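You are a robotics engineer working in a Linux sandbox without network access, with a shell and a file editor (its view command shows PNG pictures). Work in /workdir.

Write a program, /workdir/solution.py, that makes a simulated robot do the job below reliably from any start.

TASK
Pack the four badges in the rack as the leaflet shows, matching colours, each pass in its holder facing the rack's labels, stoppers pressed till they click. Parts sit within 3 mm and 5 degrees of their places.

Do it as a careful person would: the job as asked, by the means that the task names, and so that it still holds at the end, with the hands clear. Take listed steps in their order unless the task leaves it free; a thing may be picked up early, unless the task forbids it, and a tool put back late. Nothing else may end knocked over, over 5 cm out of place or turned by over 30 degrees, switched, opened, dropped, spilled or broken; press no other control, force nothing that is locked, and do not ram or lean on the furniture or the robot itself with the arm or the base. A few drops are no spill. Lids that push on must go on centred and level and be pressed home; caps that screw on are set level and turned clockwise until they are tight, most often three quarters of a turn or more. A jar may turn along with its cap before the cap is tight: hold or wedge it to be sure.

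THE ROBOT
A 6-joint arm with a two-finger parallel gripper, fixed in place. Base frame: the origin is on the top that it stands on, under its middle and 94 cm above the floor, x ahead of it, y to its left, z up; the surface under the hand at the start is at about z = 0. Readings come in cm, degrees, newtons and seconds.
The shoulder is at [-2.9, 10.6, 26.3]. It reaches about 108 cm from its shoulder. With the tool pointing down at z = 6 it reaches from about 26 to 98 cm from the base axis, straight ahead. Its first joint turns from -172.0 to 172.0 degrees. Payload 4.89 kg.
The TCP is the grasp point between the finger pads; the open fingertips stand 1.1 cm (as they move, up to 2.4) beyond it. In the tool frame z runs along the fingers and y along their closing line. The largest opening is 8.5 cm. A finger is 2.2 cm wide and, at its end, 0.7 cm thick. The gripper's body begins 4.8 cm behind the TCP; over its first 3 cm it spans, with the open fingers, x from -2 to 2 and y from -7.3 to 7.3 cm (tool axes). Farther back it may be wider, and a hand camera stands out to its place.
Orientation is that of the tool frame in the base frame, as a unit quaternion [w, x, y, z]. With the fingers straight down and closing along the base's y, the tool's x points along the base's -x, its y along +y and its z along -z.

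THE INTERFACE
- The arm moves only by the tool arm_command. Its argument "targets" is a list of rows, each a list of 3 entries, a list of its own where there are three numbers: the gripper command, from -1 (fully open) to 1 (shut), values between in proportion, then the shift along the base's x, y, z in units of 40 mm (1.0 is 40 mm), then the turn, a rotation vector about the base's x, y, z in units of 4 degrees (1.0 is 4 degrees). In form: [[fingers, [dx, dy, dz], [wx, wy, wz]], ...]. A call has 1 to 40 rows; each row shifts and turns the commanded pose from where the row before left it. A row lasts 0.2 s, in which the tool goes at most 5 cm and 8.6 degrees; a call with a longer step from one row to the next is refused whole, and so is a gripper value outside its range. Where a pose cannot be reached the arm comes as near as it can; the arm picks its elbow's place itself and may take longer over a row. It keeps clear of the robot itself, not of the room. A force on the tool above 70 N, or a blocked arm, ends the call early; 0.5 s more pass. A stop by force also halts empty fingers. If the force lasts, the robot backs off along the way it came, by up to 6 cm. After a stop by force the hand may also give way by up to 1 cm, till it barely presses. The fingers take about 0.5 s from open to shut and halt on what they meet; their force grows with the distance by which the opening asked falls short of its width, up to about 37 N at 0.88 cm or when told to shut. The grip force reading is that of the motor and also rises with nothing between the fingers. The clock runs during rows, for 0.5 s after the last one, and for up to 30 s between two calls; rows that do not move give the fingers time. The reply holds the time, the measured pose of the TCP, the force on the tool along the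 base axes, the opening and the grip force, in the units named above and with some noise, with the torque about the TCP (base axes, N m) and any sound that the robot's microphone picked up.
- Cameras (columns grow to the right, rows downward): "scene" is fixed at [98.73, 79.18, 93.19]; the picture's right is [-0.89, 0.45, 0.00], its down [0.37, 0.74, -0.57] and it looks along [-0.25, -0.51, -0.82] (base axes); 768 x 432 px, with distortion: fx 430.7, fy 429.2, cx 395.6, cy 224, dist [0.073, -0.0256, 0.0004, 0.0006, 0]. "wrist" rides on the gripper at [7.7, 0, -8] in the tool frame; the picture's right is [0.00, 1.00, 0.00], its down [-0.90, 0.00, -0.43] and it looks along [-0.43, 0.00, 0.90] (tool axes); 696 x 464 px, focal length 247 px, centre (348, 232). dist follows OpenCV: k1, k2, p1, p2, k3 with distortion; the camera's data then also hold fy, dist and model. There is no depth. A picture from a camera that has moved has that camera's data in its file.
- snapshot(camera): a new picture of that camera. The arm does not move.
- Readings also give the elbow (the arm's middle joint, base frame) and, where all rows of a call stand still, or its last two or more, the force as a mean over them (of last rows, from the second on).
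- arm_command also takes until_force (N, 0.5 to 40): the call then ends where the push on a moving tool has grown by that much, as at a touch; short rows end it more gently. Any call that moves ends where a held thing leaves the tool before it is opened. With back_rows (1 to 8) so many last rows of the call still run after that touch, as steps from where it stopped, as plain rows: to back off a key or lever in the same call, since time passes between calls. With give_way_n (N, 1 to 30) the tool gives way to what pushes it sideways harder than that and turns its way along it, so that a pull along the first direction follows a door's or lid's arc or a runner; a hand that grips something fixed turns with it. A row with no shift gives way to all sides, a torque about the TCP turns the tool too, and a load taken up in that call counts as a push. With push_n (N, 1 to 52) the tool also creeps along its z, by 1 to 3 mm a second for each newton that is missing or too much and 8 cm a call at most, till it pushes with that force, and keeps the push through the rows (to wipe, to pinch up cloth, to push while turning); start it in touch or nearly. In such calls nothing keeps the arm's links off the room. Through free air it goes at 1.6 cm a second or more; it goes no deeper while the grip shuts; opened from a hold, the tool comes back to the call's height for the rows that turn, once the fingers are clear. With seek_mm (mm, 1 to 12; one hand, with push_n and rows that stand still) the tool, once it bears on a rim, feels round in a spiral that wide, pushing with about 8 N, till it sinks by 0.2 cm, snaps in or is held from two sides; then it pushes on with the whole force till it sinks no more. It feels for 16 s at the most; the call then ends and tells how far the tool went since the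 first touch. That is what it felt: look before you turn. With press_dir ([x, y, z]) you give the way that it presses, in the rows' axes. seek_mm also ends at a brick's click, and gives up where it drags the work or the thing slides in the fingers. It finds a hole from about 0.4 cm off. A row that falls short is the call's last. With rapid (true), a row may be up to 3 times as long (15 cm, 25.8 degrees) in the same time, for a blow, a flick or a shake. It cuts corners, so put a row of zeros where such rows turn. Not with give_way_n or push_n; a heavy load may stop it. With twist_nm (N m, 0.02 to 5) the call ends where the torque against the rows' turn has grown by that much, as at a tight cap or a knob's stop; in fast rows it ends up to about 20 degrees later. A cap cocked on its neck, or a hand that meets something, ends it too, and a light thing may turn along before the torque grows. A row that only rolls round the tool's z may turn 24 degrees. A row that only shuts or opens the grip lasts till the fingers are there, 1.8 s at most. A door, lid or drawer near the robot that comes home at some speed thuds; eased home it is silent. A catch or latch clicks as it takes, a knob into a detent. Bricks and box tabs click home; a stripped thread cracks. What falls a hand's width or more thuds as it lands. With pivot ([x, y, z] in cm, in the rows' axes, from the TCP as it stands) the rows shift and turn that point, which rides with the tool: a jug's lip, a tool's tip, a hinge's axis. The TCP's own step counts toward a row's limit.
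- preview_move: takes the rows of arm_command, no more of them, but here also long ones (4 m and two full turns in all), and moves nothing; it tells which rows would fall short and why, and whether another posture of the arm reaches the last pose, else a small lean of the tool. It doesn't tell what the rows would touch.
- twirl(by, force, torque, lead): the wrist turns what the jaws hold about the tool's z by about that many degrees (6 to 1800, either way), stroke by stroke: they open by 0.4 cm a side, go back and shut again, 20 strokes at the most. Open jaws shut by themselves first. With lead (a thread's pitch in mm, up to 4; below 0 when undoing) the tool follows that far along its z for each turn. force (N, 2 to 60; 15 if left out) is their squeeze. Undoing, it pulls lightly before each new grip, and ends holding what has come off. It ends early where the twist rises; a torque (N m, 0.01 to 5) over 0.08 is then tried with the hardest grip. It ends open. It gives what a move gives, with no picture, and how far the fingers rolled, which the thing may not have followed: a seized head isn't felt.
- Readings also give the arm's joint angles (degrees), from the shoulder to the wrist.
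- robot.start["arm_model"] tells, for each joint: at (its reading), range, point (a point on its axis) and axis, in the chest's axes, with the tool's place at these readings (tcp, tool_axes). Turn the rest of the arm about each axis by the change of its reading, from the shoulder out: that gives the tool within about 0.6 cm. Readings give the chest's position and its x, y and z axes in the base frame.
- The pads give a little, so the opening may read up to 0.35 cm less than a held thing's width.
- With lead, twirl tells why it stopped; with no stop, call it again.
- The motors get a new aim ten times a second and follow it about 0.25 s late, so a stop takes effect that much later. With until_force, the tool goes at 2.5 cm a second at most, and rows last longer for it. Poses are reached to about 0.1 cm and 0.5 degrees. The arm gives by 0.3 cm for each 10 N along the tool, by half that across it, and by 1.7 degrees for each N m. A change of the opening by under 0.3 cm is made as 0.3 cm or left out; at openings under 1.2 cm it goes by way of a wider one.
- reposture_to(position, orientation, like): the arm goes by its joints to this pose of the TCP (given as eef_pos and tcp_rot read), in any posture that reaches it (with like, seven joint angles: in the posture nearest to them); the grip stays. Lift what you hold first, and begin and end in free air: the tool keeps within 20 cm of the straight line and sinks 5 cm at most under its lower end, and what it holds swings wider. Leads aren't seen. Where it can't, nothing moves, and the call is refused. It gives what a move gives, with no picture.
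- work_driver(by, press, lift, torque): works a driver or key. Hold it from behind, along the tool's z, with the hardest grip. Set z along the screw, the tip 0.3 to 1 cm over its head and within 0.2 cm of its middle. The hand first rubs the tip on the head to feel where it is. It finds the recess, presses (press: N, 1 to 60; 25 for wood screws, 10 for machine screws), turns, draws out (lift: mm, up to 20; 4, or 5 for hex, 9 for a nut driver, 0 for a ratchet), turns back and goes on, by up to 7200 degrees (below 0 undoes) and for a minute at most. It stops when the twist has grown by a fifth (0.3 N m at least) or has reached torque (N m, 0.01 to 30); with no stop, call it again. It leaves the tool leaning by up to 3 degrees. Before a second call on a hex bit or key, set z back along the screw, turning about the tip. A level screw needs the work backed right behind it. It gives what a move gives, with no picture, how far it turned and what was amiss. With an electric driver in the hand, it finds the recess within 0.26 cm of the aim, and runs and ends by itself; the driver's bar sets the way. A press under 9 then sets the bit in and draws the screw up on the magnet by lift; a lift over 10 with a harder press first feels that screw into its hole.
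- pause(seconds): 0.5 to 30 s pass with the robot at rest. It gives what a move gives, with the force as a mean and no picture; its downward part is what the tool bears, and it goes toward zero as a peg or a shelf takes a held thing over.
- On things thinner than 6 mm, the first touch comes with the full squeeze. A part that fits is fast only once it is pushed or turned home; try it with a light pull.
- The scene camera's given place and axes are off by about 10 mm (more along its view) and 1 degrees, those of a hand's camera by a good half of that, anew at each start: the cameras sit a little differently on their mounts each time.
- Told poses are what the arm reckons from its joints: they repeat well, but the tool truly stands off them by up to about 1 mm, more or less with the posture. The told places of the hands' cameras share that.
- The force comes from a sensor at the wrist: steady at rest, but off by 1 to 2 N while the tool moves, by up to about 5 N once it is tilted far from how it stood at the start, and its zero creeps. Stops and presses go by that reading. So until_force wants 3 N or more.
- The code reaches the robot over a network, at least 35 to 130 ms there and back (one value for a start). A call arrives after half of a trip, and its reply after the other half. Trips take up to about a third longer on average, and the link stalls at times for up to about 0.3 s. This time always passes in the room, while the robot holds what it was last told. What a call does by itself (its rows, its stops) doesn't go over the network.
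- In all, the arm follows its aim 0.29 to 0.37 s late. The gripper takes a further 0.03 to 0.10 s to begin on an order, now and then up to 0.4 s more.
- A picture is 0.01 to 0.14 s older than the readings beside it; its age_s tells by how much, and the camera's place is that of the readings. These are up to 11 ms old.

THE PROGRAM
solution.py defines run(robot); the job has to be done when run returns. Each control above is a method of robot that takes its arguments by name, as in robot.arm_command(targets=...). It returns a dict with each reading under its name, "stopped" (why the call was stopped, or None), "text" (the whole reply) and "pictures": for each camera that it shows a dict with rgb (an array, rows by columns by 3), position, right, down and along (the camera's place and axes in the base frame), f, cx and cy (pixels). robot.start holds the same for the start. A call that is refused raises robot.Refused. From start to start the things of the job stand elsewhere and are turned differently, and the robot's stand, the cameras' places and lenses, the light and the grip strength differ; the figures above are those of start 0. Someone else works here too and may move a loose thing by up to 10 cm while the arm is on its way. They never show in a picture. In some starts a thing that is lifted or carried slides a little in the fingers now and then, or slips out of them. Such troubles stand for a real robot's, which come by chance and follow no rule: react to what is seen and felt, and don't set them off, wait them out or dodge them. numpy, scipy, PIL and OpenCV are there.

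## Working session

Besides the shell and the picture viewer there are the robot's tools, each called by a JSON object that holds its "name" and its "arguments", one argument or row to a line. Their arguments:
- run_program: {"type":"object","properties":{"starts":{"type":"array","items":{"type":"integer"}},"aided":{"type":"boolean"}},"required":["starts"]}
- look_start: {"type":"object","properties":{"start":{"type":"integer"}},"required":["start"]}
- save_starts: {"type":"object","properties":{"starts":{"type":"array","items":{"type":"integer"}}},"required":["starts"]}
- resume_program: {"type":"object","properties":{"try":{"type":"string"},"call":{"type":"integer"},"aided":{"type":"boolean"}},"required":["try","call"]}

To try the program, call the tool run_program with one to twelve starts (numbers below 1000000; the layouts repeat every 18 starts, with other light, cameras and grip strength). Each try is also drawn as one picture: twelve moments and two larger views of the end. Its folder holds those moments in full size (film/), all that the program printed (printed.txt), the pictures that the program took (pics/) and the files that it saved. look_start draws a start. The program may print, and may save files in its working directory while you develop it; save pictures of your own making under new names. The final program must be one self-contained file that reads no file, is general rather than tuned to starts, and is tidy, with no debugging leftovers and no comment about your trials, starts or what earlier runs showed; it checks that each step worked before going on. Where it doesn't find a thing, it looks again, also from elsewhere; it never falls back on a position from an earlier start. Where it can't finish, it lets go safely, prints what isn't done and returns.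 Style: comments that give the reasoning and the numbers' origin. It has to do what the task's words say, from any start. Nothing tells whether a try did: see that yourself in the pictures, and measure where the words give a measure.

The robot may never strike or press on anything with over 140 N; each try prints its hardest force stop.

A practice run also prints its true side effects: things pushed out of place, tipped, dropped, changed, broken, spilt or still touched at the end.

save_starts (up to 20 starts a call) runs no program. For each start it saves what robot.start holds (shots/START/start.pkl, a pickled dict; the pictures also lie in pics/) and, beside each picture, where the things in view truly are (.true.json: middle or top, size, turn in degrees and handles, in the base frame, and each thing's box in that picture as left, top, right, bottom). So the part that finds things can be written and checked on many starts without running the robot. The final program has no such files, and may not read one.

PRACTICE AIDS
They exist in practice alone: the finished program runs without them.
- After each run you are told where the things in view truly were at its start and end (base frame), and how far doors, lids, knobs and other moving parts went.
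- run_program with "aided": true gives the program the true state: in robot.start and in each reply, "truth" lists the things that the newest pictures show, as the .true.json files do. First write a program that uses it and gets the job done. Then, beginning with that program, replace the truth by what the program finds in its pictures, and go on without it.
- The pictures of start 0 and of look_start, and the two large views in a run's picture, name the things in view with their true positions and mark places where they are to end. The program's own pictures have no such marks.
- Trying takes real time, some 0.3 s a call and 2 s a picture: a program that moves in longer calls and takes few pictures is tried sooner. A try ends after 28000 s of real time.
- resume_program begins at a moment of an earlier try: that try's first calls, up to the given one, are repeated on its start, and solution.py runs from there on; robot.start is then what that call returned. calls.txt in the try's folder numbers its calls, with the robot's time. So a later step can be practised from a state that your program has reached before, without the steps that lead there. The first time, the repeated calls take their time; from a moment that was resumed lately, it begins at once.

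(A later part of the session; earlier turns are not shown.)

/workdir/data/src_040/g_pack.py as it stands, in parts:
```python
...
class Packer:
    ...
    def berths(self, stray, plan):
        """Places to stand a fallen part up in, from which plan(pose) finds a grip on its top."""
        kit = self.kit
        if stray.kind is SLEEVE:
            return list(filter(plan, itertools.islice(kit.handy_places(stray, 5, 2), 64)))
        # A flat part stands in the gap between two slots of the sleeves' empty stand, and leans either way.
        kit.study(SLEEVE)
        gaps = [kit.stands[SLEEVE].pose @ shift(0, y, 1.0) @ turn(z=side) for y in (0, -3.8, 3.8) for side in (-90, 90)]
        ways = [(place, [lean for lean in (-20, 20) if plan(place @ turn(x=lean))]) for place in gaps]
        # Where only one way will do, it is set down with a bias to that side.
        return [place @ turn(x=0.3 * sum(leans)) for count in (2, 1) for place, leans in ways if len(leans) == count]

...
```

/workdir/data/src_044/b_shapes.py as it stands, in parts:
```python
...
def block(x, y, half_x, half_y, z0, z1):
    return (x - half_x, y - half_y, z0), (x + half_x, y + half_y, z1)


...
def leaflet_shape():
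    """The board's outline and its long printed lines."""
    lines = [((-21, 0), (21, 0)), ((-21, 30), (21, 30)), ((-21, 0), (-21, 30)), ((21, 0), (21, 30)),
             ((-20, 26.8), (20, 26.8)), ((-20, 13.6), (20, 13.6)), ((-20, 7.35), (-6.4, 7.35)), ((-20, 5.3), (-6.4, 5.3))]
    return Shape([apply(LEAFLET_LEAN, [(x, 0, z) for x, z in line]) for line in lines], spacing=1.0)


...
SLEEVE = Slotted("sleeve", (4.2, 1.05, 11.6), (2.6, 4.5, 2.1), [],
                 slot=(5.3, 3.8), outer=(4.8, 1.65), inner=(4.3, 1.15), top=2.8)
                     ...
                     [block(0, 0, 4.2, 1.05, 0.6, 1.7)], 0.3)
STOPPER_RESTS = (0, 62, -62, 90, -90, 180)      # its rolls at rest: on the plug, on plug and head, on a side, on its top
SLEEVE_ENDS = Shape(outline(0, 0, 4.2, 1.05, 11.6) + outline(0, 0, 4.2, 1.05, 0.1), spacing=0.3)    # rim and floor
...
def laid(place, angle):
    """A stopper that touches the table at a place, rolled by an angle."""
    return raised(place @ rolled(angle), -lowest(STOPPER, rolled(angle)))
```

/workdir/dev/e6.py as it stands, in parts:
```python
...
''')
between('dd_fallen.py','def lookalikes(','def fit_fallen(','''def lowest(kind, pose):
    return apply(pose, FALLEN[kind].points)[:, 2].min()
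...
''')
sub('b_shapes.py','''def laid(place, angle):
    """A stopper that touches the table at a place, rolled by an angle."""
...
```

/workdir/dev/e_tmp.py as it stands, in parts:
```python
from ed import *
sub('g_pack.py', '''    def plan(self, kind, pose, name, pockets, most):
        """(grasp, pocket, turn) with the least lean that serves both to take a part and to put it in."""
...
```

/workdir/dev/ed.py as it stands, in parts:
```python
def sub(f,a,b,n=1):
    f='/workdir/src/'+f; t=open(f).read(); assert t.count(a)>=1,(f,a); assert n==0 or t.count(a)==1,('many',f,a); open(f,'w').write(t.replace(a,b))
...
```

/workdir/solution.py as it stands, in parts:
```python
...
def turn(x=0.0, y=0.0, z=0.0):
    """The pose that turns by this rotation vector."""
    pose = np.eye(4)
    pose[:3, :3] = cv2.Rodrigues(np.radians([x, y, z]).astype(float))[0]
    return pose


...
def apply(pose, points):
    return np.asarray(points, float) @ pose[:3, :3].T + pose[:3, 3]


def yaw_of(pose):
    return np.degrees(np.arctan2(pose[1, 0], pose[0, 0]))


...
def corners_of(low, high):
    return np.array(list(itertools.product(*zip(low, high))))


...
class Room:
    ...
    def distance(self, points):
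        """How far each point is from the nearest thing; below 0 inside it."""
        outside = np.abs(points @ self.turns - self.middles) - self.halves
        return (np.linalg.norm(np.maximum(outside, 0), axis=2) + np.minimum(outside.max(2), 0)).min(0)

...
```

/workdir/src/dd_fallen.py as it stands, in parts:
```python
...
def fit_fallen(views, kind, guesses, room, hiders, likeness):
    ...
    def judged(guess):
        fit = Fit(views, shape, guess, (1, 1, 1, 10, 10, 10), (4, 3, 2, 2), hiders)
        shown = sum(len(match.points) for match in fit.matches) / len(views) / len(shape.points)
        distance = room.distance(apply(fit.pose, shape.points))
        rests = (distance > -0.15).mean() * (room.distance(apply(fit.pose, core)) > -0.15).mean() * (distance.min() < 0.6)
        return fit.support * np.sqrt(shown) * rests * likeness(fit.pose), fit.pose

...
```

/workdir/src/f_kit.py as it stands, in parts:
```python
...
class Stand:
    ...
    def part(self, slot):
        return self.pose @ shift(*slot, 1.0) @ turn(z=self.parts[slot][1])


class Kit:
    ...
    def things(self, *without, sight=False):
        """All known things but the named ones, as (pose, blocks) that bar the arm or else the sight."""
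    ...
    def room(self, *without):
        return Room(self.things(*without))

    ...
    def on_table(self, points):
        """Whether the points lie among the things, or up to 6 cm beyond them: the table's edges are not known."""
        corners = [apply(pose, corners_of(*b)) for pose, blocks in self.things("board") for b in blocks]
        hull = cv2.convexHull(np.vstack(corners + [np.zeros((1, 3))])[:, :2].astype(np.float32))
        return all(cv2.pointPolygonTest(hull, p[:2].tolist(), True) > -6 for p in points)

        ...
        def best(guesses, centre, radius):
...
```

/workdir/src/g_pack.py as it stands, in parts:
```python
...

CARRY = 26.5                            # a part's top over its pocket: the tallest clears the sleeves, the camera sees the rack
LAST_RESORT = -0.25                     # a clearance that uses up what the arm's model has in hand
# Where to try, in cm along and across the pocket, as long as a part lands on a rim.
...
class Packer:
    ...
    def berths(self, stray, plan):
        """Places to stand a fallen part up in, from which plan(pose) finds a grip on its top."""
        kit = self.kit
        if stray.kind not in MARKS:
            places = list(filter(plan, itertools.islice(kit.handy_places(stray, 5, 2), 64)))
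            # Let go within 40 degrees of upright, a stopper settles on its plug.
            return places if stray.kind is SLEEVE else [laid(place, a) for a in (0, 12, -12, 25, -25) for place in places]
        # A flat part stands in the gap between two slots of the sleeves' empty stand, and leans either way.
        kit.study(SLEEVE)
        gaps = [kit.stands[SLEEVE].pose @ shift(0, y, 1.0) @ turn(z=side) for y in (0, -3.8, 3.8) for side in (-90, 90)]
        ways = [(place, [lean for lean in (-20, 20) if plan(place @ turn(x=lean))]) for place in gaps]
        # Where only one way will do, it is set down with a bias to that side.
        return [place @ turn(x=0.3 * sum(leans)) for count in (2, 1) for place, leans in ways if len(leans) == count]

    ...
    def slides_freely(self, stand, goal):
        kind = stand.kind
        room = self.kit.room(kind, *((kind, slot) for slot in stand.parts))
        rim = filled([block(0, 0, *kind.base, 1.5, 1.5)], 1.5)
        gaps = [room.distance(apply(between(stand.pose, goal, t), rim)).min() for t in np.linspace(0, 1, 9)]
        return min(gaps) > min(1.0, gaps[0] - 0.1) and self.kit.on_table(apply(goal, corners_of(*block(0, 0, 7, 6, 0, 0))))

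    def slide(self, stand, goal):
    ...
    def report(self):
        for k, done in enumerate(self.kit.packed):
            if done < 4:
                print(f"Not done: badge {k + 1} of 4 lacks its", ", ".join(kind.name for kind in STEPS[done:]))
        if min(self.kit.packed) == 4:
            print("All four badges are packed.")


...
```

```bash
cd /workdir && cat src/e_arm.py
```

```text
# --------------------------------------------------------------------------------- moving

def perch(tool, height):
    """The joints for this tool pose raised to a height, and drawn in if that is out of reach."""
    inward = np.r_[SHOULDER[:2] - tool[:2, 3], 0]
    for share in (0, 0.03, 0.06, 0.1, 0.15, 0.2, 0.3, -0.2, -0.5):
        joints = inverse(shift(*inward * share) @ raised(tool, max(height - tool[2, 3], 0)))
        if joints is not None:
            return joints
    return None


def climb(tool, height):
    """Joint angles straight up from a tool pose to a height, so close that a glide bows out by under 0.1 cm."""
    low = min(tool[2, 3], height)
    return [perch(tool, z) for z in np.linspace(height, low, 1 + int((height - low) / 7.9), endpoint=False)[::-1]]


def glide(start, goal):
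    """Joint angles from start to goal, so close together that each step fits in one row."""
    probes = [forward(q)[0] for q in np.linspace(start, goal, 7)]
    rows = 6 * max(max(np.divide(gap(a, b), (4.0, 7.5))) for a, b in zip(probes, probes[1:]))
    return list(np.linspace(start, goal, 2 + int(rows))[1:])


class Arm:
    """The robot's moves and pictures, and its newest readings."""

    def __init__(self, robot):
        self.robot, self.reply, self.mount = robot, robot.start, Mount(robot.start)
        self.fingers, self.aim = -1.0, self.pose    # as commanded; each row counts from the aim
        self.held = 0.0                 # the width of what it holds
        self.load = ()                  # points all through that, in the tool frame
        self.blocked = False            # whether one of its links has met something

    @property
    def pose(self):
        w, x, y, z = self.reply["tcp_rot"]
        return pose_of(self.reply["eef_pos"], Rotation.from_quat([x, y, z, w]).as_matrix().T)

    @property
    def joints(self):
        return np.delete(self.reply["joint angles"], 2)     # the third reading is a dummy

    @property
    def opening(self):
        return self.reply["width"]

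    def follow(self, poses, rest=1, **options):
        """One row to each pose and some at rest.  Returns whether nothing stopped the arm."""
        rows = []
        for pose in poses:
            # The robot rounds each row to 0.01 cm; unless the aim does too, the errors add up.
            move, spin = (part.round(2) for part in step_between(self.aim, pose))
            rows.append([self.fingers, (move / 4).tolist(), (spin / 4).tolist()])
            self.aim = shift(*self.aim[:3, 3] + move) @ turn(*spin) @ shift(*-self.aim[:3, 3]) @ self.aim
        rows += [[self.fingers, [0, 0, 0], [0, 0, 0]]] * rest
        for first in range(0, len(rows), 40):
            try:
                self.reply = self.robot.arm_command(targets=rows[first:first + 40], **options)
            except self.robot.Refused as refusal:
                self.aim = self.pose
                raise Trouble(f"a move was refused: {refusal}") from refusal
            log('cmd', len(rows), options, self.reply); in_hand(self)  #DBG
            if self.reply["stopped"] or "push_n" in options:    # then the robot has set the aim itself
                self.aim = self.pose
                self.blocked |= "blocked" in (self.reply["stopped"] or "")
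            if self.held and (self.opening < self.held / 2 or "left the tool" in (self.reply["stopped"] or "")):
                self.held, self.load = 0.0, ()
                raise Lost("a part slipped out of the fingers")
            if self.reply["stopped"]:
                return False
        log('      lag', *step_between(self.aim, self.pose))  #DBG
        # Leaning, the arm gives by up to 0.07 cm for each newton that it pushes with.
        if gap(self.aim, self.pose)[0] > 1.5 + 0.07 * np.linalg.norm(self.reply["wrist_force"]):
            self.aim = self.pose
            raise Trouble("the arm fell short of its aim")
        # A third of what is left over is a steady offset between the aim and the arm; the rest is scatter.
        self.aim = between(self.aim, self.pose, 0.33)
        return True

    def straight(self, target, step=2.0, **options):
        start = self.aim
        rows = 1 + int(max(np.divide(gap(start, target), (step, 3 * step))))
        if self.follow([between(start, target, (k + 1) / rows) for k in range(rows)], **options):
            return True
        if "on the row's line" in self.reply["stopped"]:    # a touch leaves the aim abreast of the tool
            way = step_between(start, target)[0]
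            self.aim = between(start, target, step_between(start, self.pose)[0] @ way / (way @ way))
        return False

    def rise(self, height, step=2.0, **options):
        return self.straight(raised(self.aim, height), step, **options)

    def route(self, target, room, bow=(0, 0, 0)):
        """Joint angles to the target: the direct way if it is clear, else over the top of things.

        Halfway, the first three joints stand off that way by bow, while the hand keeps its lean.
        """
        opening, load = np.ceil(self.opening * 2) / 2, self.load
        start, goal = self.joints, inverse(target)
        if goal is None:
            return None
        # The lagging arm cuts corners, so the way keeps 2 cm clear unless its ends have less, or else 0.8 cm less.
        wanted = min(2.0, *(room.clearance(q, opening, load) - 0.2 for q in (start, goal)))
        for spare, height in itertools.product((wanted, np.clip(wanted - 0.8, 0.4, wanted)), (0, 22, 30, 38, 46, 56)):
            up, down = (climb(tool, height) if height else [] for tool in (self.pose, target))
            stops = [start, *up, *down[::-1], goal]
            if any(bow) and all(q is not None for q in stops):
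                middle = np.mean(stops[len(up):len(up) + 2], 0) + (*bow, bow[1] + bow[2], 0, 0)
                stops.insert(len(up) + 1, middle if in_range(middle) else None)
            if all(q is not None for q in stops):
                way = [q for a, b in zip(stops, stops[1:]) for q in glide(a, b)]
                halves = [(a + b) / 2 for a, b in zip([start, *way], way)]
                if all(room.clearance(q, opening, load) > spare for q in way + halves):
                    return way
        return None

    def travel(self, target, room):
        ways = (self.route(target, room, bow) for bow in itertools.product((0, 15, -15), repeat=3))
        way = next(filter(None, ways), None)
        if way is None:
            raise Trouble("no clear way for the arm")
        if not self.follow([forward(q)[0] for q in way[:-1]] + [target], rest=2):
            raise Trouble(f"stopped on the way: {self.reply['stopped']}")

    def grip(self, opening):
        self.fingers, self.held, self.load = float(np.clip(1 - opening / 4.25, -1, 1)), 0.0, ()
        self.follow([], rest=2)

    def look(self):
        shot = self.robot.snapshot(camera="wrist")  #DBG
        return keep(View(shot["pictures"]["wrist"], self.opening, self.mount), shot)  #DBG
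        return View(self.robot.snapshot(camera="wrist")["pictures"]["wrist"], self.opening, self.mount)
```

```bash
cd /workdir && cat src/f_kit.py
```

```text
# ------------------------------------------------------------------------- finding the kit

# log(red / green), log(blue / green) and log lightness against the table, as the wrist camera shows them.
COLOURS = {"orange": (0.55, -0.8, -0.95), "black": (0.12, -0.15, -1.35),
           "blue": (-0.25, 0.35, -0.95), "green": (-0.25, -0.4, -1.0)}
# For each coloured kind: the patch that shows its colour, lines that cross a mark on one face only,
# and the spread along them that parts the marked face from the plain one (below 0: the back is marked).
# A pass's front goes from white to its band (over 0.2 against under 0.07); a holder's back has a clip
# (over 0.11 against under 0.06).
MARKS = {PASS: (patch(2.0, 0.1, 7.0, 7.9), patch(1.8, 0.1, 4.7, 7.7).swapaxes(0, 1), 0.14),
         BUNDLE: (patch(2.8, 0.6, 3.2, 4.8), patch(1.4, 0.2, 6.6, 8.6), -0.08)}


def hue(tints):
    """One colour from several views of a patch, in the terms of COLOURS."""
    red, green, blue = np.average([colour for _, colour in tints], 0, [weight for weight, _ in tints])
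    return np.array([red - green, blue - green, (red + green + blue) / 3])


def name_colours(hues, names):
    """Gives each hue another of the names; None unless one way of doing so is clearly the best."""
    ways = sorted((np.sum(np.subtract(hues, [COLOURS[name] for name in way]) ** 2), way)
                  for way in itertools.permutations(names))
    # Swapping even the two closest of the four colours adds over 0.5.
    return ways[0][1] if len(ways) == 1 or ways[1][0] - ways[0][0] > 0.3 else None


def part_tints(views, kind, pose, hiders):
    """The tints of a part's coloured patch, on both of its faces."""
    return [t for side in (0, 180) for t in tint(views, pose @ turn(z=side), MARKS[kind][0], (0, 1, 0), hiders)]


def facing(views, kind, pose, hiders):
    """Above 0 if a part's front is where the pose has it, below if its back is; a close look counts about 1."""
    _, lines, limit = MARKS[kind]
    return sum(weight * front * np.sign(limit) * np.clip(2 * np.log(spread / abs(limit)), -1, 1) for front in (1, -1)
               for weight, spread in pattern(views, pose @ turn(z=90 - 90 * front), lines, hiders))


def likeness(views, kind, colour, pose, hiders):
    """How much the colours at a pose look like those of the part, 0 to 1."""
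    if kind in MARKS:
        tints = part_tints(views, kind, pose, hiders)
        # Turned up to the lamp, a colour looks up to twice as strong.
        errors = [min(np.sum((hue([t]) - np.multiply(COLOURS[colour], (k, k, 1))) ** 2) for k in (1, 1.5, 2))
                  for t in tints]
        return np.exp(-np.array(errors)).sum() / max(len(tints), 2)
    if kind is STOPPER:                 # white, whichever side is up
        tints = tint(views, pose, filled([block(0, 0, 3.5, 0.2, 1, 1)], 0.4), pose[2, :3], hiders)
        return 1 if tints and np.abs(hue(tints)[:2]).max() < 0.2 else 0.3
    # A sleeve's floor is bluer than its open mouth, by 0.1 or more.
    ends = [[t for side in (UP, -UP) for t in tint(views, pose, filled([block(0, 0, 3, 0.4, z, z)], 0.4), side, hiders)]
            for z in (0.1, 11.5)]
    return 0.8 if not all(ends) or (hue(ends[0]) - hue(ends[1])) @ (-1, 1, 0) < 0 else 1


class Stray:
    """A part that has fallen; its pose is None as long as it has not been found."""

    def __init__(self, kind, colour):
        self.kind, self.colour, self.pose = kind, colour, None
        self.spot = None                # where it was lost or last seen
        self.fresh = False              # whether it has just been seen, so that its pose can be trusted
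        self.searches = 0               # how often it was sought again, with nothing else left to do


class Stand:
    """A stand, and the parts still in it as {slot: (colour, turn of the part's front)}."""

    def __init__(self, kind, pose):
        self.kind, self.pose = kind, pose
        self.parts = {slot: (None, 0) for slot in kind.slots}
        self.studied = False
        self.home = None                # where it stood before it was pulled nearer

    def part(self, slot):
        return self.pose @ shift(*slot, 1.0) @ turn(z=self.parts[slot][1])


class Kit:
    """What is known of the things on the table, and the looks that find it out."""

    def __init__(self, arm):
        self.arm, self.rack, self.leaflet = arm, None, None
        self.stands, self.stoppers, self.strays = {}, [], []
        self.explored = False
        self.labels = []                # each pocket's colour
        self.packed = [0] * 4           # how many of the four steps are done at each pocket

    def things(self, *without, sight=False):
        """All known things but the named ones, as (pose, blocks) that bar the arm or else the sight."""
        # The arm keeps off the rack and the stands as wholes, unless a fallen part may lie between their walls.
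        things, fine = {}, sight or self.strays
        if self.rack is not None:
            things["rack"] = self.rack, RACK.blocks if fine else [RACK.blocks[0], block(0, 0, 20.5, 1.75, 0, 4)]
            things.update({k: (self.rack, [self.badge(k)]) for k in range(4) if self.packed[k]})
        if self.leaflet is not None:
            things["board"] = self.leaflet @ LEAFLET_LEAN, [block(0, -0.25, 21.8, 0.25, 0, 29.9)]
            things["prop"] = self.leaflet, [block(0, -10, 15, 10, 0, 1), block(0, -13, 11, 6, 0, 9)]
        for kind, stand in self.stands.items():
            things[kind] = stand.pose, kind.stand.blocks if fine else [block(0, 0, *kind.base, 0, kind.top)]
            half_x, half_y, height = kind.size
            for slot in stand.parts:
                things[kind, slot] = stand.part(slot), kind.opaque if sight else [block(0, 0, half_x, half_y + 0.4, 0, height)]
        for k, pose in enumerate(self.stoppers):
            things[STOPPER, k] = pose, [STOPPER.body]
        for stray in self.strays:
            if stray.pose is not None:
                things[stray] = stray.pose, stray.kind.opaque if sight else [stray.kind.body]
        return [thing for name, thing in things.items() if name not in without]

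    def room(self, *without):
        return Room(self.things(*without))

    def hiders(self, *without):
        return self.things(*without, sight=True)

    def stand_hiders(self, stand):
        """What would hide a stand at a pose: the other things, and the parts that move with it."""
        kind = stand.kind
        others = self.hiders(kind, *((kind, slot) for slot in stand.parts))
        return lambda pose: others + [(pose @ shift(*slot, 1.0), kind.opaque) for slot in stand.parts]

    def rack_hiders(self, held):
        others = self.hiders("rack", *range(4)) + held
        return lambda pose: others + [(pose, [self.badge(k) for k in range(4) if self.packed[k]])]

    def badge(self, k):
        return block(POCKET_X[k], 0, *SLEEVE.size[:2], 0, RIM + 1.2 * (self.packed[k] > 3))

    def on_table(self, points):
        """Whether the points lie among the things, or up to 6 cm beyond them: the table's edges are not known."""
        corners = [apply(pose, corners_of(*b)) for pose, blocks in self.things("board") for b in blocks]
        hull = cv2.convexHull(np.vstack(corners + [np.zeros((1, 3))])[:, :2].astype(np.float32))
        return all(cv2.pointPolygonTest(hull, p[:2].tolist(), True) > -6 for p in points)

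    def free_places(self, near, half_x, half_y, *without):
        """Places on the table, the nearest first, with a patch of this size and 2 cm more clear round them."""
        room, patch_points = self.room(*without), filled([block(0, 0, half_x, half_y, 3, 3)], 2)
        spots = [apply(self.rack, (x, y, 0)) for x in range(-40, 41, 4) for y in range(-40, 21, 4)]
        for spot in sorted(spots, key=lambda spot: np.linalg.norm(spot - near[:3, 3])):
            for yaw in range(0, 360, 45):
                place = flat(*spot[:2], yaw_of(near) + yaw)
                around = apply(place, patch_points)
                if room.distance(around).min() > 2.9 and self.on_table(around):
                    yield place

    def handy_places(self, stray, half_x, half_y):
        """Free places for a stray, beginning in its direction at the middle of the arm's reach."""
        spot = SHOULDER[:2] + 65 * unit(stray.pose[:2, 3] - SHOULDER[:2])
        return self.free_places(flat(*spot, 0), half_x, half_y, stray)

    def look_at(self, point, azimuth, slant, distance=28, span=(0, 0, 0)):
        """A view of the point from about this side and slant, as a list; empty if the arm can't get it.

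        It also takes in the places that lie span to either side of the point.
        """
        arm, room = self.arm, self.room()
        outward = np.degrees(np.arctan2(point[1], point[0] - SHOULDER[0]))
        leans = sorted(itertools.product((0, -20, 20, -40, -60), (0, -25, 25)), key=np.linalg.norm)
        for aside, extra in itertools.product((0, -20, 20, -40, 40), (0, 8)):
            eye = point + apply(turn(z=azimuth + aside) @ turn(y=slant), UP * (distance + extra))
            for ahead, across in leans:
                tools = [turn(z=outward) @ turn(across, ahead) @ turn(z=yaw) @ DOWN for yaw in range(0, 360, 20)]
                for tool in sorted(tools, key=lambda tool: gap(tool, arm.pose)[1]):
                    tool[:3, 3] = eye - apply(tool, arm.mount.true[:3, 3])
                    x, y, z = apply(inv(tool @ arm.mount.true), point + np.outer((0, -1, 1), span)).T
                    # The point has to show above the fingers, with room round it.
                    if (abs(x[0]) < 0.7 * z[0] and -0.5 * z[0] < y[0] < -0.22 * z[0] and tool[2, 3] > 15
                            and (abs(x) < 1.3 * z).all() and (abs(y + 0.35 * z) < 0.4 * z).all()
                            and room.admits([tool], 8.5, 2) and arm.route(tool, room)):
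                        arm.travel(tool, room)
                        return [arm.look()]
        return []

    def look_over(self, pose):
        """A view from nearly straight above, leaning to the robot's side."""
        return self.look_at(pose[:3, 3], np.degrees(np.arctan2(-pose[1, 3], -pose[0, 3])), 10, 34)

    def sweep(self, radius, height, azimuths):
        """Views along an arc high over the table, with the pictures' long side pointing outward."""
        arm, room, views = self.arm, self.room(), []
        for azimuth in sorted(azimuths, reverse=bool(azimuth_of(arm.pose) > np.mean(azimuths))):
            tool = flat(*SHOULDER[:2], azimuth) @ shift(radius, 0, height) @ turn(z=-90) @ DOWN
            if room.admits([tool], 8.5, 2) and room.swings([arm.joints[0], inverse(tool)[0]], 1):
                arm.travel(tool, room)
                views.append(arm.look())
        return views

    def survey(self):
        """Views all over the table, from lower down than the first ones."""
        return self.sweep(64, 47, range(-80, 101, 20))     # farther round, the robot's mast is in the way

    def roll_views(self, point, height):
        """Four views from one place over the point.  Only the last joint turns, so that the arm's
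        own error, which changes with its posture, is the same in all of them."""
        room, joints = self.room(), None
        outward = np.degrees(np.arctan2(point[1], point[0] - SHOULDER[0]))
        rolls = np.array([-135, -45, 45, 135]) * (1 if self.arm.joints[5] < 0 else -1)
        for level in range(height, 45, 3):
            joints = perch(flat(*point[:2], outward) @ DOWN, level)
            tools = [forward([*joints[:5], roll])[0] for roll in rolls] if joints is not None else []
            if tools and all(room.admits([tool], 8.5, 2) for tool in tools):
                return [self.arm.travel(tool, room) or self.arm.look() for tool in tools]
        return []

    def explore(self):
        """Finds the rack, calibrates the camera on it, and finds everything else."""
        arm = self.arm
        if self.rack is None:           # with nothing known, the hand goes straight up, above the 27 cm of the leaflet
            arm.rise(max(45 - arm.pose[2, 3], 0), step=4)
        self.stands, self.stoppers = {}, []
        _TAG[0] = 'survey'  #DBG
        views = []
        # The shoulder could swing into the leaflet, too, so the arm goes no farther right than the rack.
        for azimuth in range(90, -91, -30):
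            views += self.sweep(52, 58, [azimuth])
            score, rack = rough_rack(views)
            if score > 0.8 and azimuth < azimuth_of(rack) + 15:
                break
        if score < 0.55:
            views += self.survey()
            score, rack = rough_rack(views)
        if score < 0.55:
            raise Trouble("the rack was not found")
        _TAG[0] = 'high'  #DBG
        high = self.roll_views(rack[:3, 3], 32)
        views += high
        fit = calibrate(views, rack, 4)
        self.rack = fit.pose
        log('high calibration', xyy(self.rack), fit.support, arm.mount.true[:3, 3])  #DBG
        if fit.support < SURE:
            raise Trouble("the views of the rack do not agree")
        self.find_leaflet(views)
        _TAG[0] = 'survey'  #DBG
        views += self.sweep(52, 58, [azimuth - 30, azimuth - 60])
        if not self.read_labels(views):
            for side, x in itertools.product((-90, 90), (-10, 10)):
                views += self.look_at(apply(self.rack, (x, 0, 0)), yaw_of(self.rack) + side, 20, 40)
            if not self.read_labels(views):
                raise Trouble("the rack's labels could not be read")
        for kind in (SLEEVE, BUNDLE, PASS):
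            if not self.find_stand(kind, views, self.rack, 60):
                views += self.survey()
                if not self.find_stand(kind, views, self.rack, 90):
                    raise Trouble(f"the stand of the {kind.name}s was not found")
        # The inserts need the camera right to 0.05 cm at close range, so it is calibrated again there.
        _TAG[0] = 'low'  #DBG
        ends = sorted((apply(self.rack, (x, 0, 0)) for x in (-7, 7)), key=np.linalg.norm)
        low = self.roll_views(ends[0], 17)
        fit = fit_mount(low + high, self.rack, self.hiders("rack"))
        log('low calibration', xyy(fit.pose), fit.support, arm.mount.true[:3, 3])  #DBG
        if fit.support < 0.65:          # a true fit has over 0.8, a trapped one about 0.5
            raise Trouble("the camera could not be calibrated")
        self.rack = fit.pose
        views += low
        self.leaflet = fit_leaflet(views, self.leaflet).pose
        self.spot_stoppers(views, self.rack, 65)
        self.explored = True
        for pose in self.stoppers: tcheck('stopper', 'stopper', pose, 1.7)  #DBG

    def read_labels(self, views):
        """Turns the rack's frame so that y points to the labels; returns whether their colours were clear."""
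        hiders, sides = self.hiders(), []
        for rack in (self.rack, self.rack @ turn(z=180)):
            tints = [tint(views, rack @ shift(x), filled([block(0, 2.55, 3.6, 0.3, 1.25, 1.25)], 0.3), UP, hiders)
                     + tint(views, rack @ shift(x), patch(3.6, 1.8, 1.9, 3.4), (0, 1, 0), hiders) for x in POCKET_X]
            seen = [hue(t) for t in tints if t]
            sides.append((np.std(seen, 0).sum() if len(seen) > 1 else 0, rack, seen))
        spread, self.rack, seen = max(sides, key=lambda side: side[0])
        log('labels', [round(float(s[0]), 2) for s in sides], np.array(seen))  #DBG
        # Plain wood spreads by 0.15, the labels by about 1.
        self.labels = name_colours(seen, COLOURS) if spread > 0.4 and len(seen) == 4 else None
        return bool(self.labels)

    def find_leaflet(self, views):
        """The leaflet faces the rack from one side, and is found only so that the arm keeps off it."""
        beside = [(apply(self.rack, (0, -32 * side, 0)), 22, yaw_of(self.rack) + 90 - 90 * side + np.arange(-27, 28, 1.5))
                  for side in (1, -1)]
        for regions in (beside, [(self.rack[:3, 3], 70, np.arange(0, 360, 2))]):
            fits = [fit_leaflet(views, pose)
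                    for region in regions for _, pose in search(views, LEAFLET, *region, 5, cell=0.5)]
            # Up to a fifth of the points lie on some edge by chance.
            best = max(fits, key=lambda fit: (fit.support - 0.2) * sum(len(match.points) for match in fit.matches))
            log('leaflet', xyy(best.pose), [round(float(f.support), 2) for f in fits])  #DBG
            if best.support > FOUND:
                self.leaflet = best.pose
                return
        raise Trouble("the leaflet, which the arm has to keep off, was not found")

    def find_stand(self, kind, views, near, radius):
        """Puts a stand at its likeliest place where no other wooden thing is; returns whether there was one."""
        others = Room([(self.rack, [block(0, 0, 21.2, 3.2, 0, 4)])] + [
            (s.pose, [block(0, 0, *k.base, 0, 4)]) for k, s in self.stands.items() if k is not kind])
        for score, pose in search(views, kind.stand, near[:2, 3], radius, range(0, 180, 4), 60, 0.5, wooden=True):
            if score > 0.3 and others.distance(apply(pose, kind.stand.points) * (1, 1, 0) + 2 * UP).min() > -1:
                log('stand', kind.name, xyy(pose), score)  #DBG
                stand = self.stands.setdefault(kind, Stand(kind, pose))
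                stand.pose = pose if (inv(stand.pose) @ pose)[0, 0] > 0 else pose @ turn(z=180)
                return True
        return False

    def study(self, kind):
        """Looks at a stand from both sides for its exact place and its parts' colours and fronts.

        Returns how far it stands from where it was thought to be.
        """
        stand = self.stands[kind]
        _TAG[0] = 'study ' + kind.name  #DBG
        before, views = stand.pose, []
        # 30 degrees sees well over the nearer row.  One view alone can't tell the slots' edges apart.
        for sides, slant, distance in (((-90, 90), 30, 28), ((-90, 90), 12, 34), ((-130, -50, 50, 130), 38, 34)):
            for side in sides:
                views += self.look_at(apply(stand.pose, (0, 0, 5)), yaw_of(stand.pose) + side, slant, distance,
                                      span=9 * stand.pose[:3, 0])
            if len(views) < 2:
                continue
            fit = relocate(views, kind.stand, stand.pose, self.stand_hiders(stand))
            if fit.support < SURE and self.find_stand(kind, views, before, 20):
                fit = locate(views, kind.stand, stand.pose, *NEAR, self.stand_hiders(stand))
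            stand.pose = fit.pose if fit.support > FOUND else before
            log('studied', kind.name, xyy(fit.pose), fit.support, len(views))  #DBG
            unread = kind in MARKS and any(colour is None for colour, _ in stand.parts.values())
            if fit.support > SURE and (not unread or self.read_parts(stand, views)):
                break
        else:
            raise Trouble(f"the {kind.name}s in their stand could not be made out")
        if stand.home is not None and gap(before, stand.pose)[0] > 2:
            stand.home = stand.pose @ inv(before) @ stand.home  # someone else has moved it
        stand.studied = True
        for slot in stand.parts: tcheck(str(stand.parts[slot]), kind.name, stand.part(slot), kind.size[2])  #DBG
        return gap(before, stand.pose)[0]

    def study_rack(self):
        """Looks at the whole rack from two places.  Returns how far it stands from where it was thought to be.

        The hand holds a part and does not turn for this, since a part that hangs askew may swivel in the fingers.
        """
        def shown(tool):
            x, y, z = apply(inv(tool @ arm.mount.true) @ self.rack, RACK.points).T
            return np.mean((abs(x) < 1.2 * z) & (-0.85 * z < y) & (y < 0.45 * z))   # the rest is the gripper's

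        _TAG[0] = 'study rack'  #DBG
        arm, room, views = self.arm, self.room(), []
        axes = shift(*-arm.aim[:3, 3]) @ arm.aim
        for y in (-12, 12, -26, 26, 0):     # the far side may be out of reach
            tools = [shift(*apply(self.rack, (x, y, z))) @ axes for x in range(-40, 41, 4) for z in (30, 36)]
            for tool in sorted(tools, key=lambda tool: gap(tool, arm.pose)[0] / 200 - shown(tool)):
                if len(views) < 2 and shown(tool) > 0.4 and room.admits([tool], 8.5, 2) and arm.route(tool, room):
                    arm.travel(tool, room)
                    views.append(arm.look())
                    break
        fit = relocate(views, RACK, self.rack, self.rack_hiders([]))
        log('! studied rack', xyy(inv(self.rack) @ fit.pose), fit.support, len(views))  #DBG
        if fit.support < FOUND:
            raise Trouble("the rack was not found again")
        moved, self.rack = gap(self.rack, fit.pose)[0], fit.pose
        return moved

    def read_parts(self, stand, views):
        """Finds each part's colour and front.  Returns whether the views showed them well enough."""
        parts = [(views, stand.kind, stand.pose @ shift(*slot, 1.0), self.hiders((stand.kind, slot)))
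                 for slot in stand.parts]
        tints, votes = [part_tints(*part) for part in parts], [facing(*part) for part in parts]
        # A part whose own faces tell little is taken to face as the others in its stand do.
        log('votes', np.array(votes, float))  #DBG
        votes = np.array(votes) + 0.25 * sum(votes)
        wanted = [c for c, done in zip(self.labels, self.packed) if done == STEPS.index(stand.kind)]
        colours = all(tints) and name_colours([hue(t) for t in tints], wanted)
        log('hues', np.array([hue(t) for t in tints if t]), colours, 'votes', votes)  #DBG
        if not colours or np.abs(votes).min() < 0.4:
            return False
        for slot, colour, vote in zip(list(stand.parts), colours, votes):
            stand.parts[slot] = colour, 0 if vote > 0 else 180
        return True

    def spot_stoppers(self, views, near, radius):
        """Adds the stoppers within the radius that are not known yet; returns the places that want a closer look."""
        hiders, taken = self.hiders(), self.room()
        top = filled([block(0, 0, 3.6, 0.6, 1.7, 1.7)], 0.6)
        found, doubtful = [], []
        for score, pose in search(views, STOPPER_HEAD, near[:2, 3], radius, range(0, 180, 5), 30, 0.35, hiders=hiders):
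            fit = Fit(views, STOPPER_HEAD, pose, hiders=hiders)
            tints = tint(views, fit.pose, top, UP, hiders)
            if fit.support > 0.4: log('  stopper?', xyy(fit.pose), score, fit.support, hue(tints) if tints else None)  #DBG
            if tints and np.abs(hue(tints)[:2]).max() < 0.2 and taken.distance(apply(fit.pose, top)).min() > 0:
                # A stopper's top is white.  It is darker than the table only in a shadow, and then has to fit
                # all the better: true ones reach 1.25 to 1.9 by this measure, other edges up to 1.2.
                merit = score + fit.support + min(hue(tints)[2], 0)
                found.append((merit, fit.support > SURE and merit > 1.22, fit.pose))
        for merit, sure, pose in sorted(found, key=lambda f: -f[0]):
            if self.room().distance(apply(pose, top)).min() > 0:
                if sure and len(self.stoppers) < sum(done < 4 for done in self.packed):
                    self.stoppers.append(pose)
                elif merit > 0.8:
                    doubtful.append(pose)
        return doubtful

    def refind_stopper(self, near, radius):
        """Looks for a stopper that has been moved; if none lies there as it should, it may have tipped over."""
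        known = len(self.stoppers)
        self.spot_stoppers(self.look_over(near), near, radius)
        if len(self.stoppers) == known:
            self.strays.append(Stray(STOPPER, None))
            self.track_down(self.strays[-1], near[:3, 3])

    def seek_stoppers(self):
        """Looks for a missing stopper: from high up again, then more closely all round the rack."""
        _TAG[0] = 'seek'  #DBG
        doubtful = self.spot_stoppers(self.survey(), self.rack, 75)
        for spot in doubtful[:4] + [self.rack @ shift(x, y) for y in (-20, 10) for x in (0, 30, -30, 55, -55)]:
            if not self.stoppers:
                self.spot_stoppers(self.look_over(spot), spot, 24)
        if not self.stoppers:
            raise Trouble("a stopper was not found")

    def look_round(self, point, count, slant, distance):
        return [view for azimuth in range(slant, slant + 360, 360 // count)
                for view in self.look_at(point, azimuth, slant, distance)]

    def back_in_stand(self, stray, views):
        """Whether a stray stands straight in a slot of its stand; if so it counts as the stand's again."""
        kind, stand, hiders = stray.kind, self.stands[stray.kind], self.hiders(stray)
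        for slot in set(kind.slots) - set(stand.parts):
            pose = stand.pose @ shift(*slot, 1.0)
            support = Fit(views, FALLEN[kind], pose, (0.02, 0.02, 0.02, 0.3, 0.05, 0.05), hiders=hiders).support
            vote = facing(views, kind, pose, hiders) if kind in MARKS else 1
            log('  in slot?', slot, round(support, 2), vote, likeness(views, kind, stray.colour, pose, hiders))  #DBG
            if support > FOUND and abs(vote) > 0.2 and likeness(views, kind, stray.colour, pose, hiders) > 0.4:
                stand.parts[slot] = stray.colour, 0 if vote > 0 else 180
                self.strays.remove(stray)
                return True
        return False

    def track_down(self, stray, spot):
        """Looks for a stray round a spot, and then round its likeliest place until closer looks bear that out."""
        def credit(pose):
            as_expected = expected is not None and gap(pose, expected)[0] < 1.5
            return likeness(views, kind, stray.colour, pose, hiders) * (1.5 if as_expected else 1)

        def best(guesses, centre, radius):
            guesses = guesses + guess_fallen(views, kind, things, centre, radius)
            if kind is SLEEVE:          # upright on the table, it is too faint to show single edges
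                guesses += [pose for _, pose in search(views, FALLEN[kind], centre, radius, range(0, 180, 5), 20, 0.35)
                            if Room(things).distance(apply(pose, FALLEN[kind].points + UP)).min() > 0][:5]
            merit, pose = fit_fallen(views, kind, guesses, Room(things), hiders, credit)  #DBG
            if pose is not None: log('! tracked', len(views), round(merit, 2), apply(pose, (0, 0, kind.size[2] / 2)), 'z', pose[:3, 2], 'y', pose[:3, 1]); tcheck('tracked', kind.name, pose, kind.size[2])  #DBG
            return merit, pose  #DBG
            return fit_fallen(views, kind, guesses, Room(things), hiders, credit)

        kind, expected, things, hiders = stray.kind, stray.pose, self.things(stray), self.hiders(stray)
        stray.spot, stray.pose, stray.fresh = np.r_[spot[:2], 3], None, False
        _TAG[0] = 'track ' + kind.name  #DBG
        views = self.look_round(stray.spot, 6, 22, 36)
        if kind in self.stands and self.back_in_stand(stray, views):
            return
        # True fits score 0.25 to 0.75, and false ones up to 0.38.
        merit, pose = best([] if expected is None else [expected @ turn(x=a) for a in range(-27, 28, 9)], stray.spot, 28)
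        if merit < 0.38:
            views += self.survey()
            merit, pose = best([] if pose is None else [pose], stray.spot, 50)
        for slant in (30, 14, 38):
            if merit < 0.15:
                break
            stray.pose, before = pose, apply(pose, (0, 0, kind.size[2] / 2))
            views = views[-7:] + self.look_round(before, 4, slant, 26)
            merit, pose = best([pose, pose @ upended(kind)], before, 12)
            middle = apply(pose, (0, 0, kind.size[2] / 2))
            vote = facing(views, kind, pose, hiders) if kind in MARKS else 1
            if merit > 0.2 and np.linalg.norm(middle - before) < 1 and abs(vote) > 0.4:
                pose = resting_stopper(views, pose, hiders) if kind is STOPPER else pose
                log('! tracked 0 0 [0,0,0] z', pose[:3, 2]); tcheck('tracked', kind.name, pose, kind.size[2])  #DBG
                foot = lowest(kind, pose)       # whatever reaches down to the table rests on it
                stray.pose = raised(pose, -foot * (foot < 0.4)) @ turn(z=0 if vote > 0 else 180)
                stray.spot, stray.fresh = middle, True
                return
        stray.pose = None
```

```bash
cd /workdir/dev && cat ed.py && python - <<'E'
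from ed import *
sub('b_shapes','''             ((-20, 26.8), (20, 26.8)), ((-20, 13.6), (20, 13.6)), ((-20, 7.35), (-6.4, 7.35)), ((-20, 5.3), (-6.4, 5.3))]''',
'''             ((-20, 26.8), (20, 26.8)), ((-20, 13.6), (20, 13.6)),
             ((-20, 7.35), (-6.4, 7.35)), ((-20, 5.3), (-6.4, 5.3))]''')
E
```

```text
def sub(f,a,b,n=1):
    f='/workdir/src/'+f; t=open(f).read(); assert t.count(a)>=1,(f,a); assert n==0 or t.count(a)==1,('many',f,a); open(f,'w').write(t.replace(a,b))
def between(f,a,b,new):
    f='/workdir/src/'+f; t=open(f).read(); i=t.index(a); j=t.index(b,i); open(f,'w').write(t[:i]+new+t[j:])Traceback (most recent call last):
  File "<stdin>", line 2, in <module>
  File "/workdir/dev/ed.py", line 2, in sub
    f='/workdir/src/'+f; t=open(f).read(); assert t.count(a)>=1,(f,a); assert n==0 or t.count(a)==1,('many',f,a); open(f,'w').write(t.replace(a,b))
                           ~~~~^^^
FileNotFoundError: [Errno 2] No such file or directory: '/workdir/src/b_shapes'
```

```bash
cd /workdir/dev && python - <<'E'
from ed import *
sub('b_shapes.py','''             ((-20, 26.8), (20, 26.8)), ((-20, 13.6), (20, 13.6)), ((-20, 7.35), (-6.4, 7.35)), ((-20, 5.3), (-6.4, 5.3))]''',
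'''             ((-20, 26.8), (20, 26.8)), ((-20, 13.6), (20, 13.6)),
             ((-20, 7.35), (-6.4, 7.35)), ((-20, 5.3), (-6.4, 5.3))]''')
sub('b_shapes.py','''STOPPER_RESTS = (0, 62, -62, 90, -90, 180)      # its rolls at rest: on the plug, on plug and head, on a side, on its top''',
'''STOPPER_RESTS = (0, 62, -62, 90, -90, 180)      # its rolls at rest: on plug, plug and head, side, top''')
sub('dd_fallen.py','''        distance = room.distance(apply(fit.pose, shape.points))
        rests = (distance > -0.15).mean() * (room.distance(apply(fit.pose, core)) > -0.15).mean() * (distance.min() < 0.6)
''','''        outer, inner = (room.distance(apply(fit.pose, points)) for points in (shape.points, core))
        rests = (outer > -0.15).mean() * (inner > -0.15).mean() * (outer.min() < 0.6)
''')
sub('f_kit.py','''            half_x, half_y, height = kind.size
            for slot in stand.parts:
                things[kind, slot] = stand.part(slot), kind.opaque if sight else [block(0, 0, half_x, half_y + 0.4, 0, height)]
''','''            half_x, half_y, height = kind.size
            leaning = [block(0, 0, half_x, half_y + 0.4, 0, height)]
            for slot in stand.parts:
                things[kind, slot] = stand.part(slot), kind.opaque if sight else leaning
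''')
sub('f_kit.py','''        beside = [(apply(self.rack, (0, -32 * side, 0)), 22, yaw_of(self.rack) + 90 - 90 * side + np.arange(-27, 28, 1.5))
                  for side in (1, -1)]
''','''        yaws = yaw_of(self.rack) + np.arange(-27, 28, 1.5)
        beside = [(apply(self.rack, (0, -32 * side, 0)), 22, yaws + 90 - 90 * side) for side in (1, -1)]
''')
sub('f_kit.py','''        merit, pose = best([] if expected is None else [expected @ turn(x=a) for a in range(-27, 28, 9)], stray.spot, 28)
''','''        leaning = [] if expected is None else [expected @ turn(x=a) for a in range(-27, 28, 9)]
        merit, pose = best(leaning, stray.spot, 28)
''')
sub('g_pack.py','''CARRY = 26.5                            # a part's top over its pocket: the tallest clears the sleeves, the camera sees the rack
''','''CARRY = 26.5                            # a part's top over its pocket: a sleeve then clears the sleeves in the rack
''')
sub('g_pack.py','''            # Let go within 40 degrees of upright, a stopper settles on its plug.
            return places if stray.kind is SLEEVE else [laid(place, a) for a in (0, 12, -12, 25, -25) for place in places]
''','''            if stray.kind is SLEEVE:
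                return places
            # Let go within 40 degrees of upright, a stopper settles on its plug.
            return [laid(place, angle) for angle in (0, 12, -12, 25, -25) for place in places]
''')
sub('g_pack.py','''        return min(gaps) > min(1.0, gaps[0] - 0.1) and self.kit.on_table(apply(goal, corners_of(*block(0, 0, 7, 6, 0, 0))))
''','''        footing = apply(goal, corners_of(*block(0, 0, 7, 6, 0, 0)))
        return min(gaps) > min(1.0, gaps[0] - 0.1) and self.kit.on_table(footing)
''')
sub('g_pack.py','''        if min(self.kit.packed) == 4:
            print("All four badges are packed.")
''','''        for kind, stand in self.kit.stands.items():
            if stand.home is not None:
                print(f"Not done: the stand of the {kind.name}s has not been put back.")
        if min(self.kit.packed) == 4:
            print("All four badges are packed.")
''')
E
cd /workdir && python build.py final && awk 'length>120{print FNR": "$0}' solution.py; python build.py dbg && python -c "import ast;ast.parse(open('solution.py').read())" && rm -rf data/src_055 && cp -r src data/src_055
```

```text
(no output)
```

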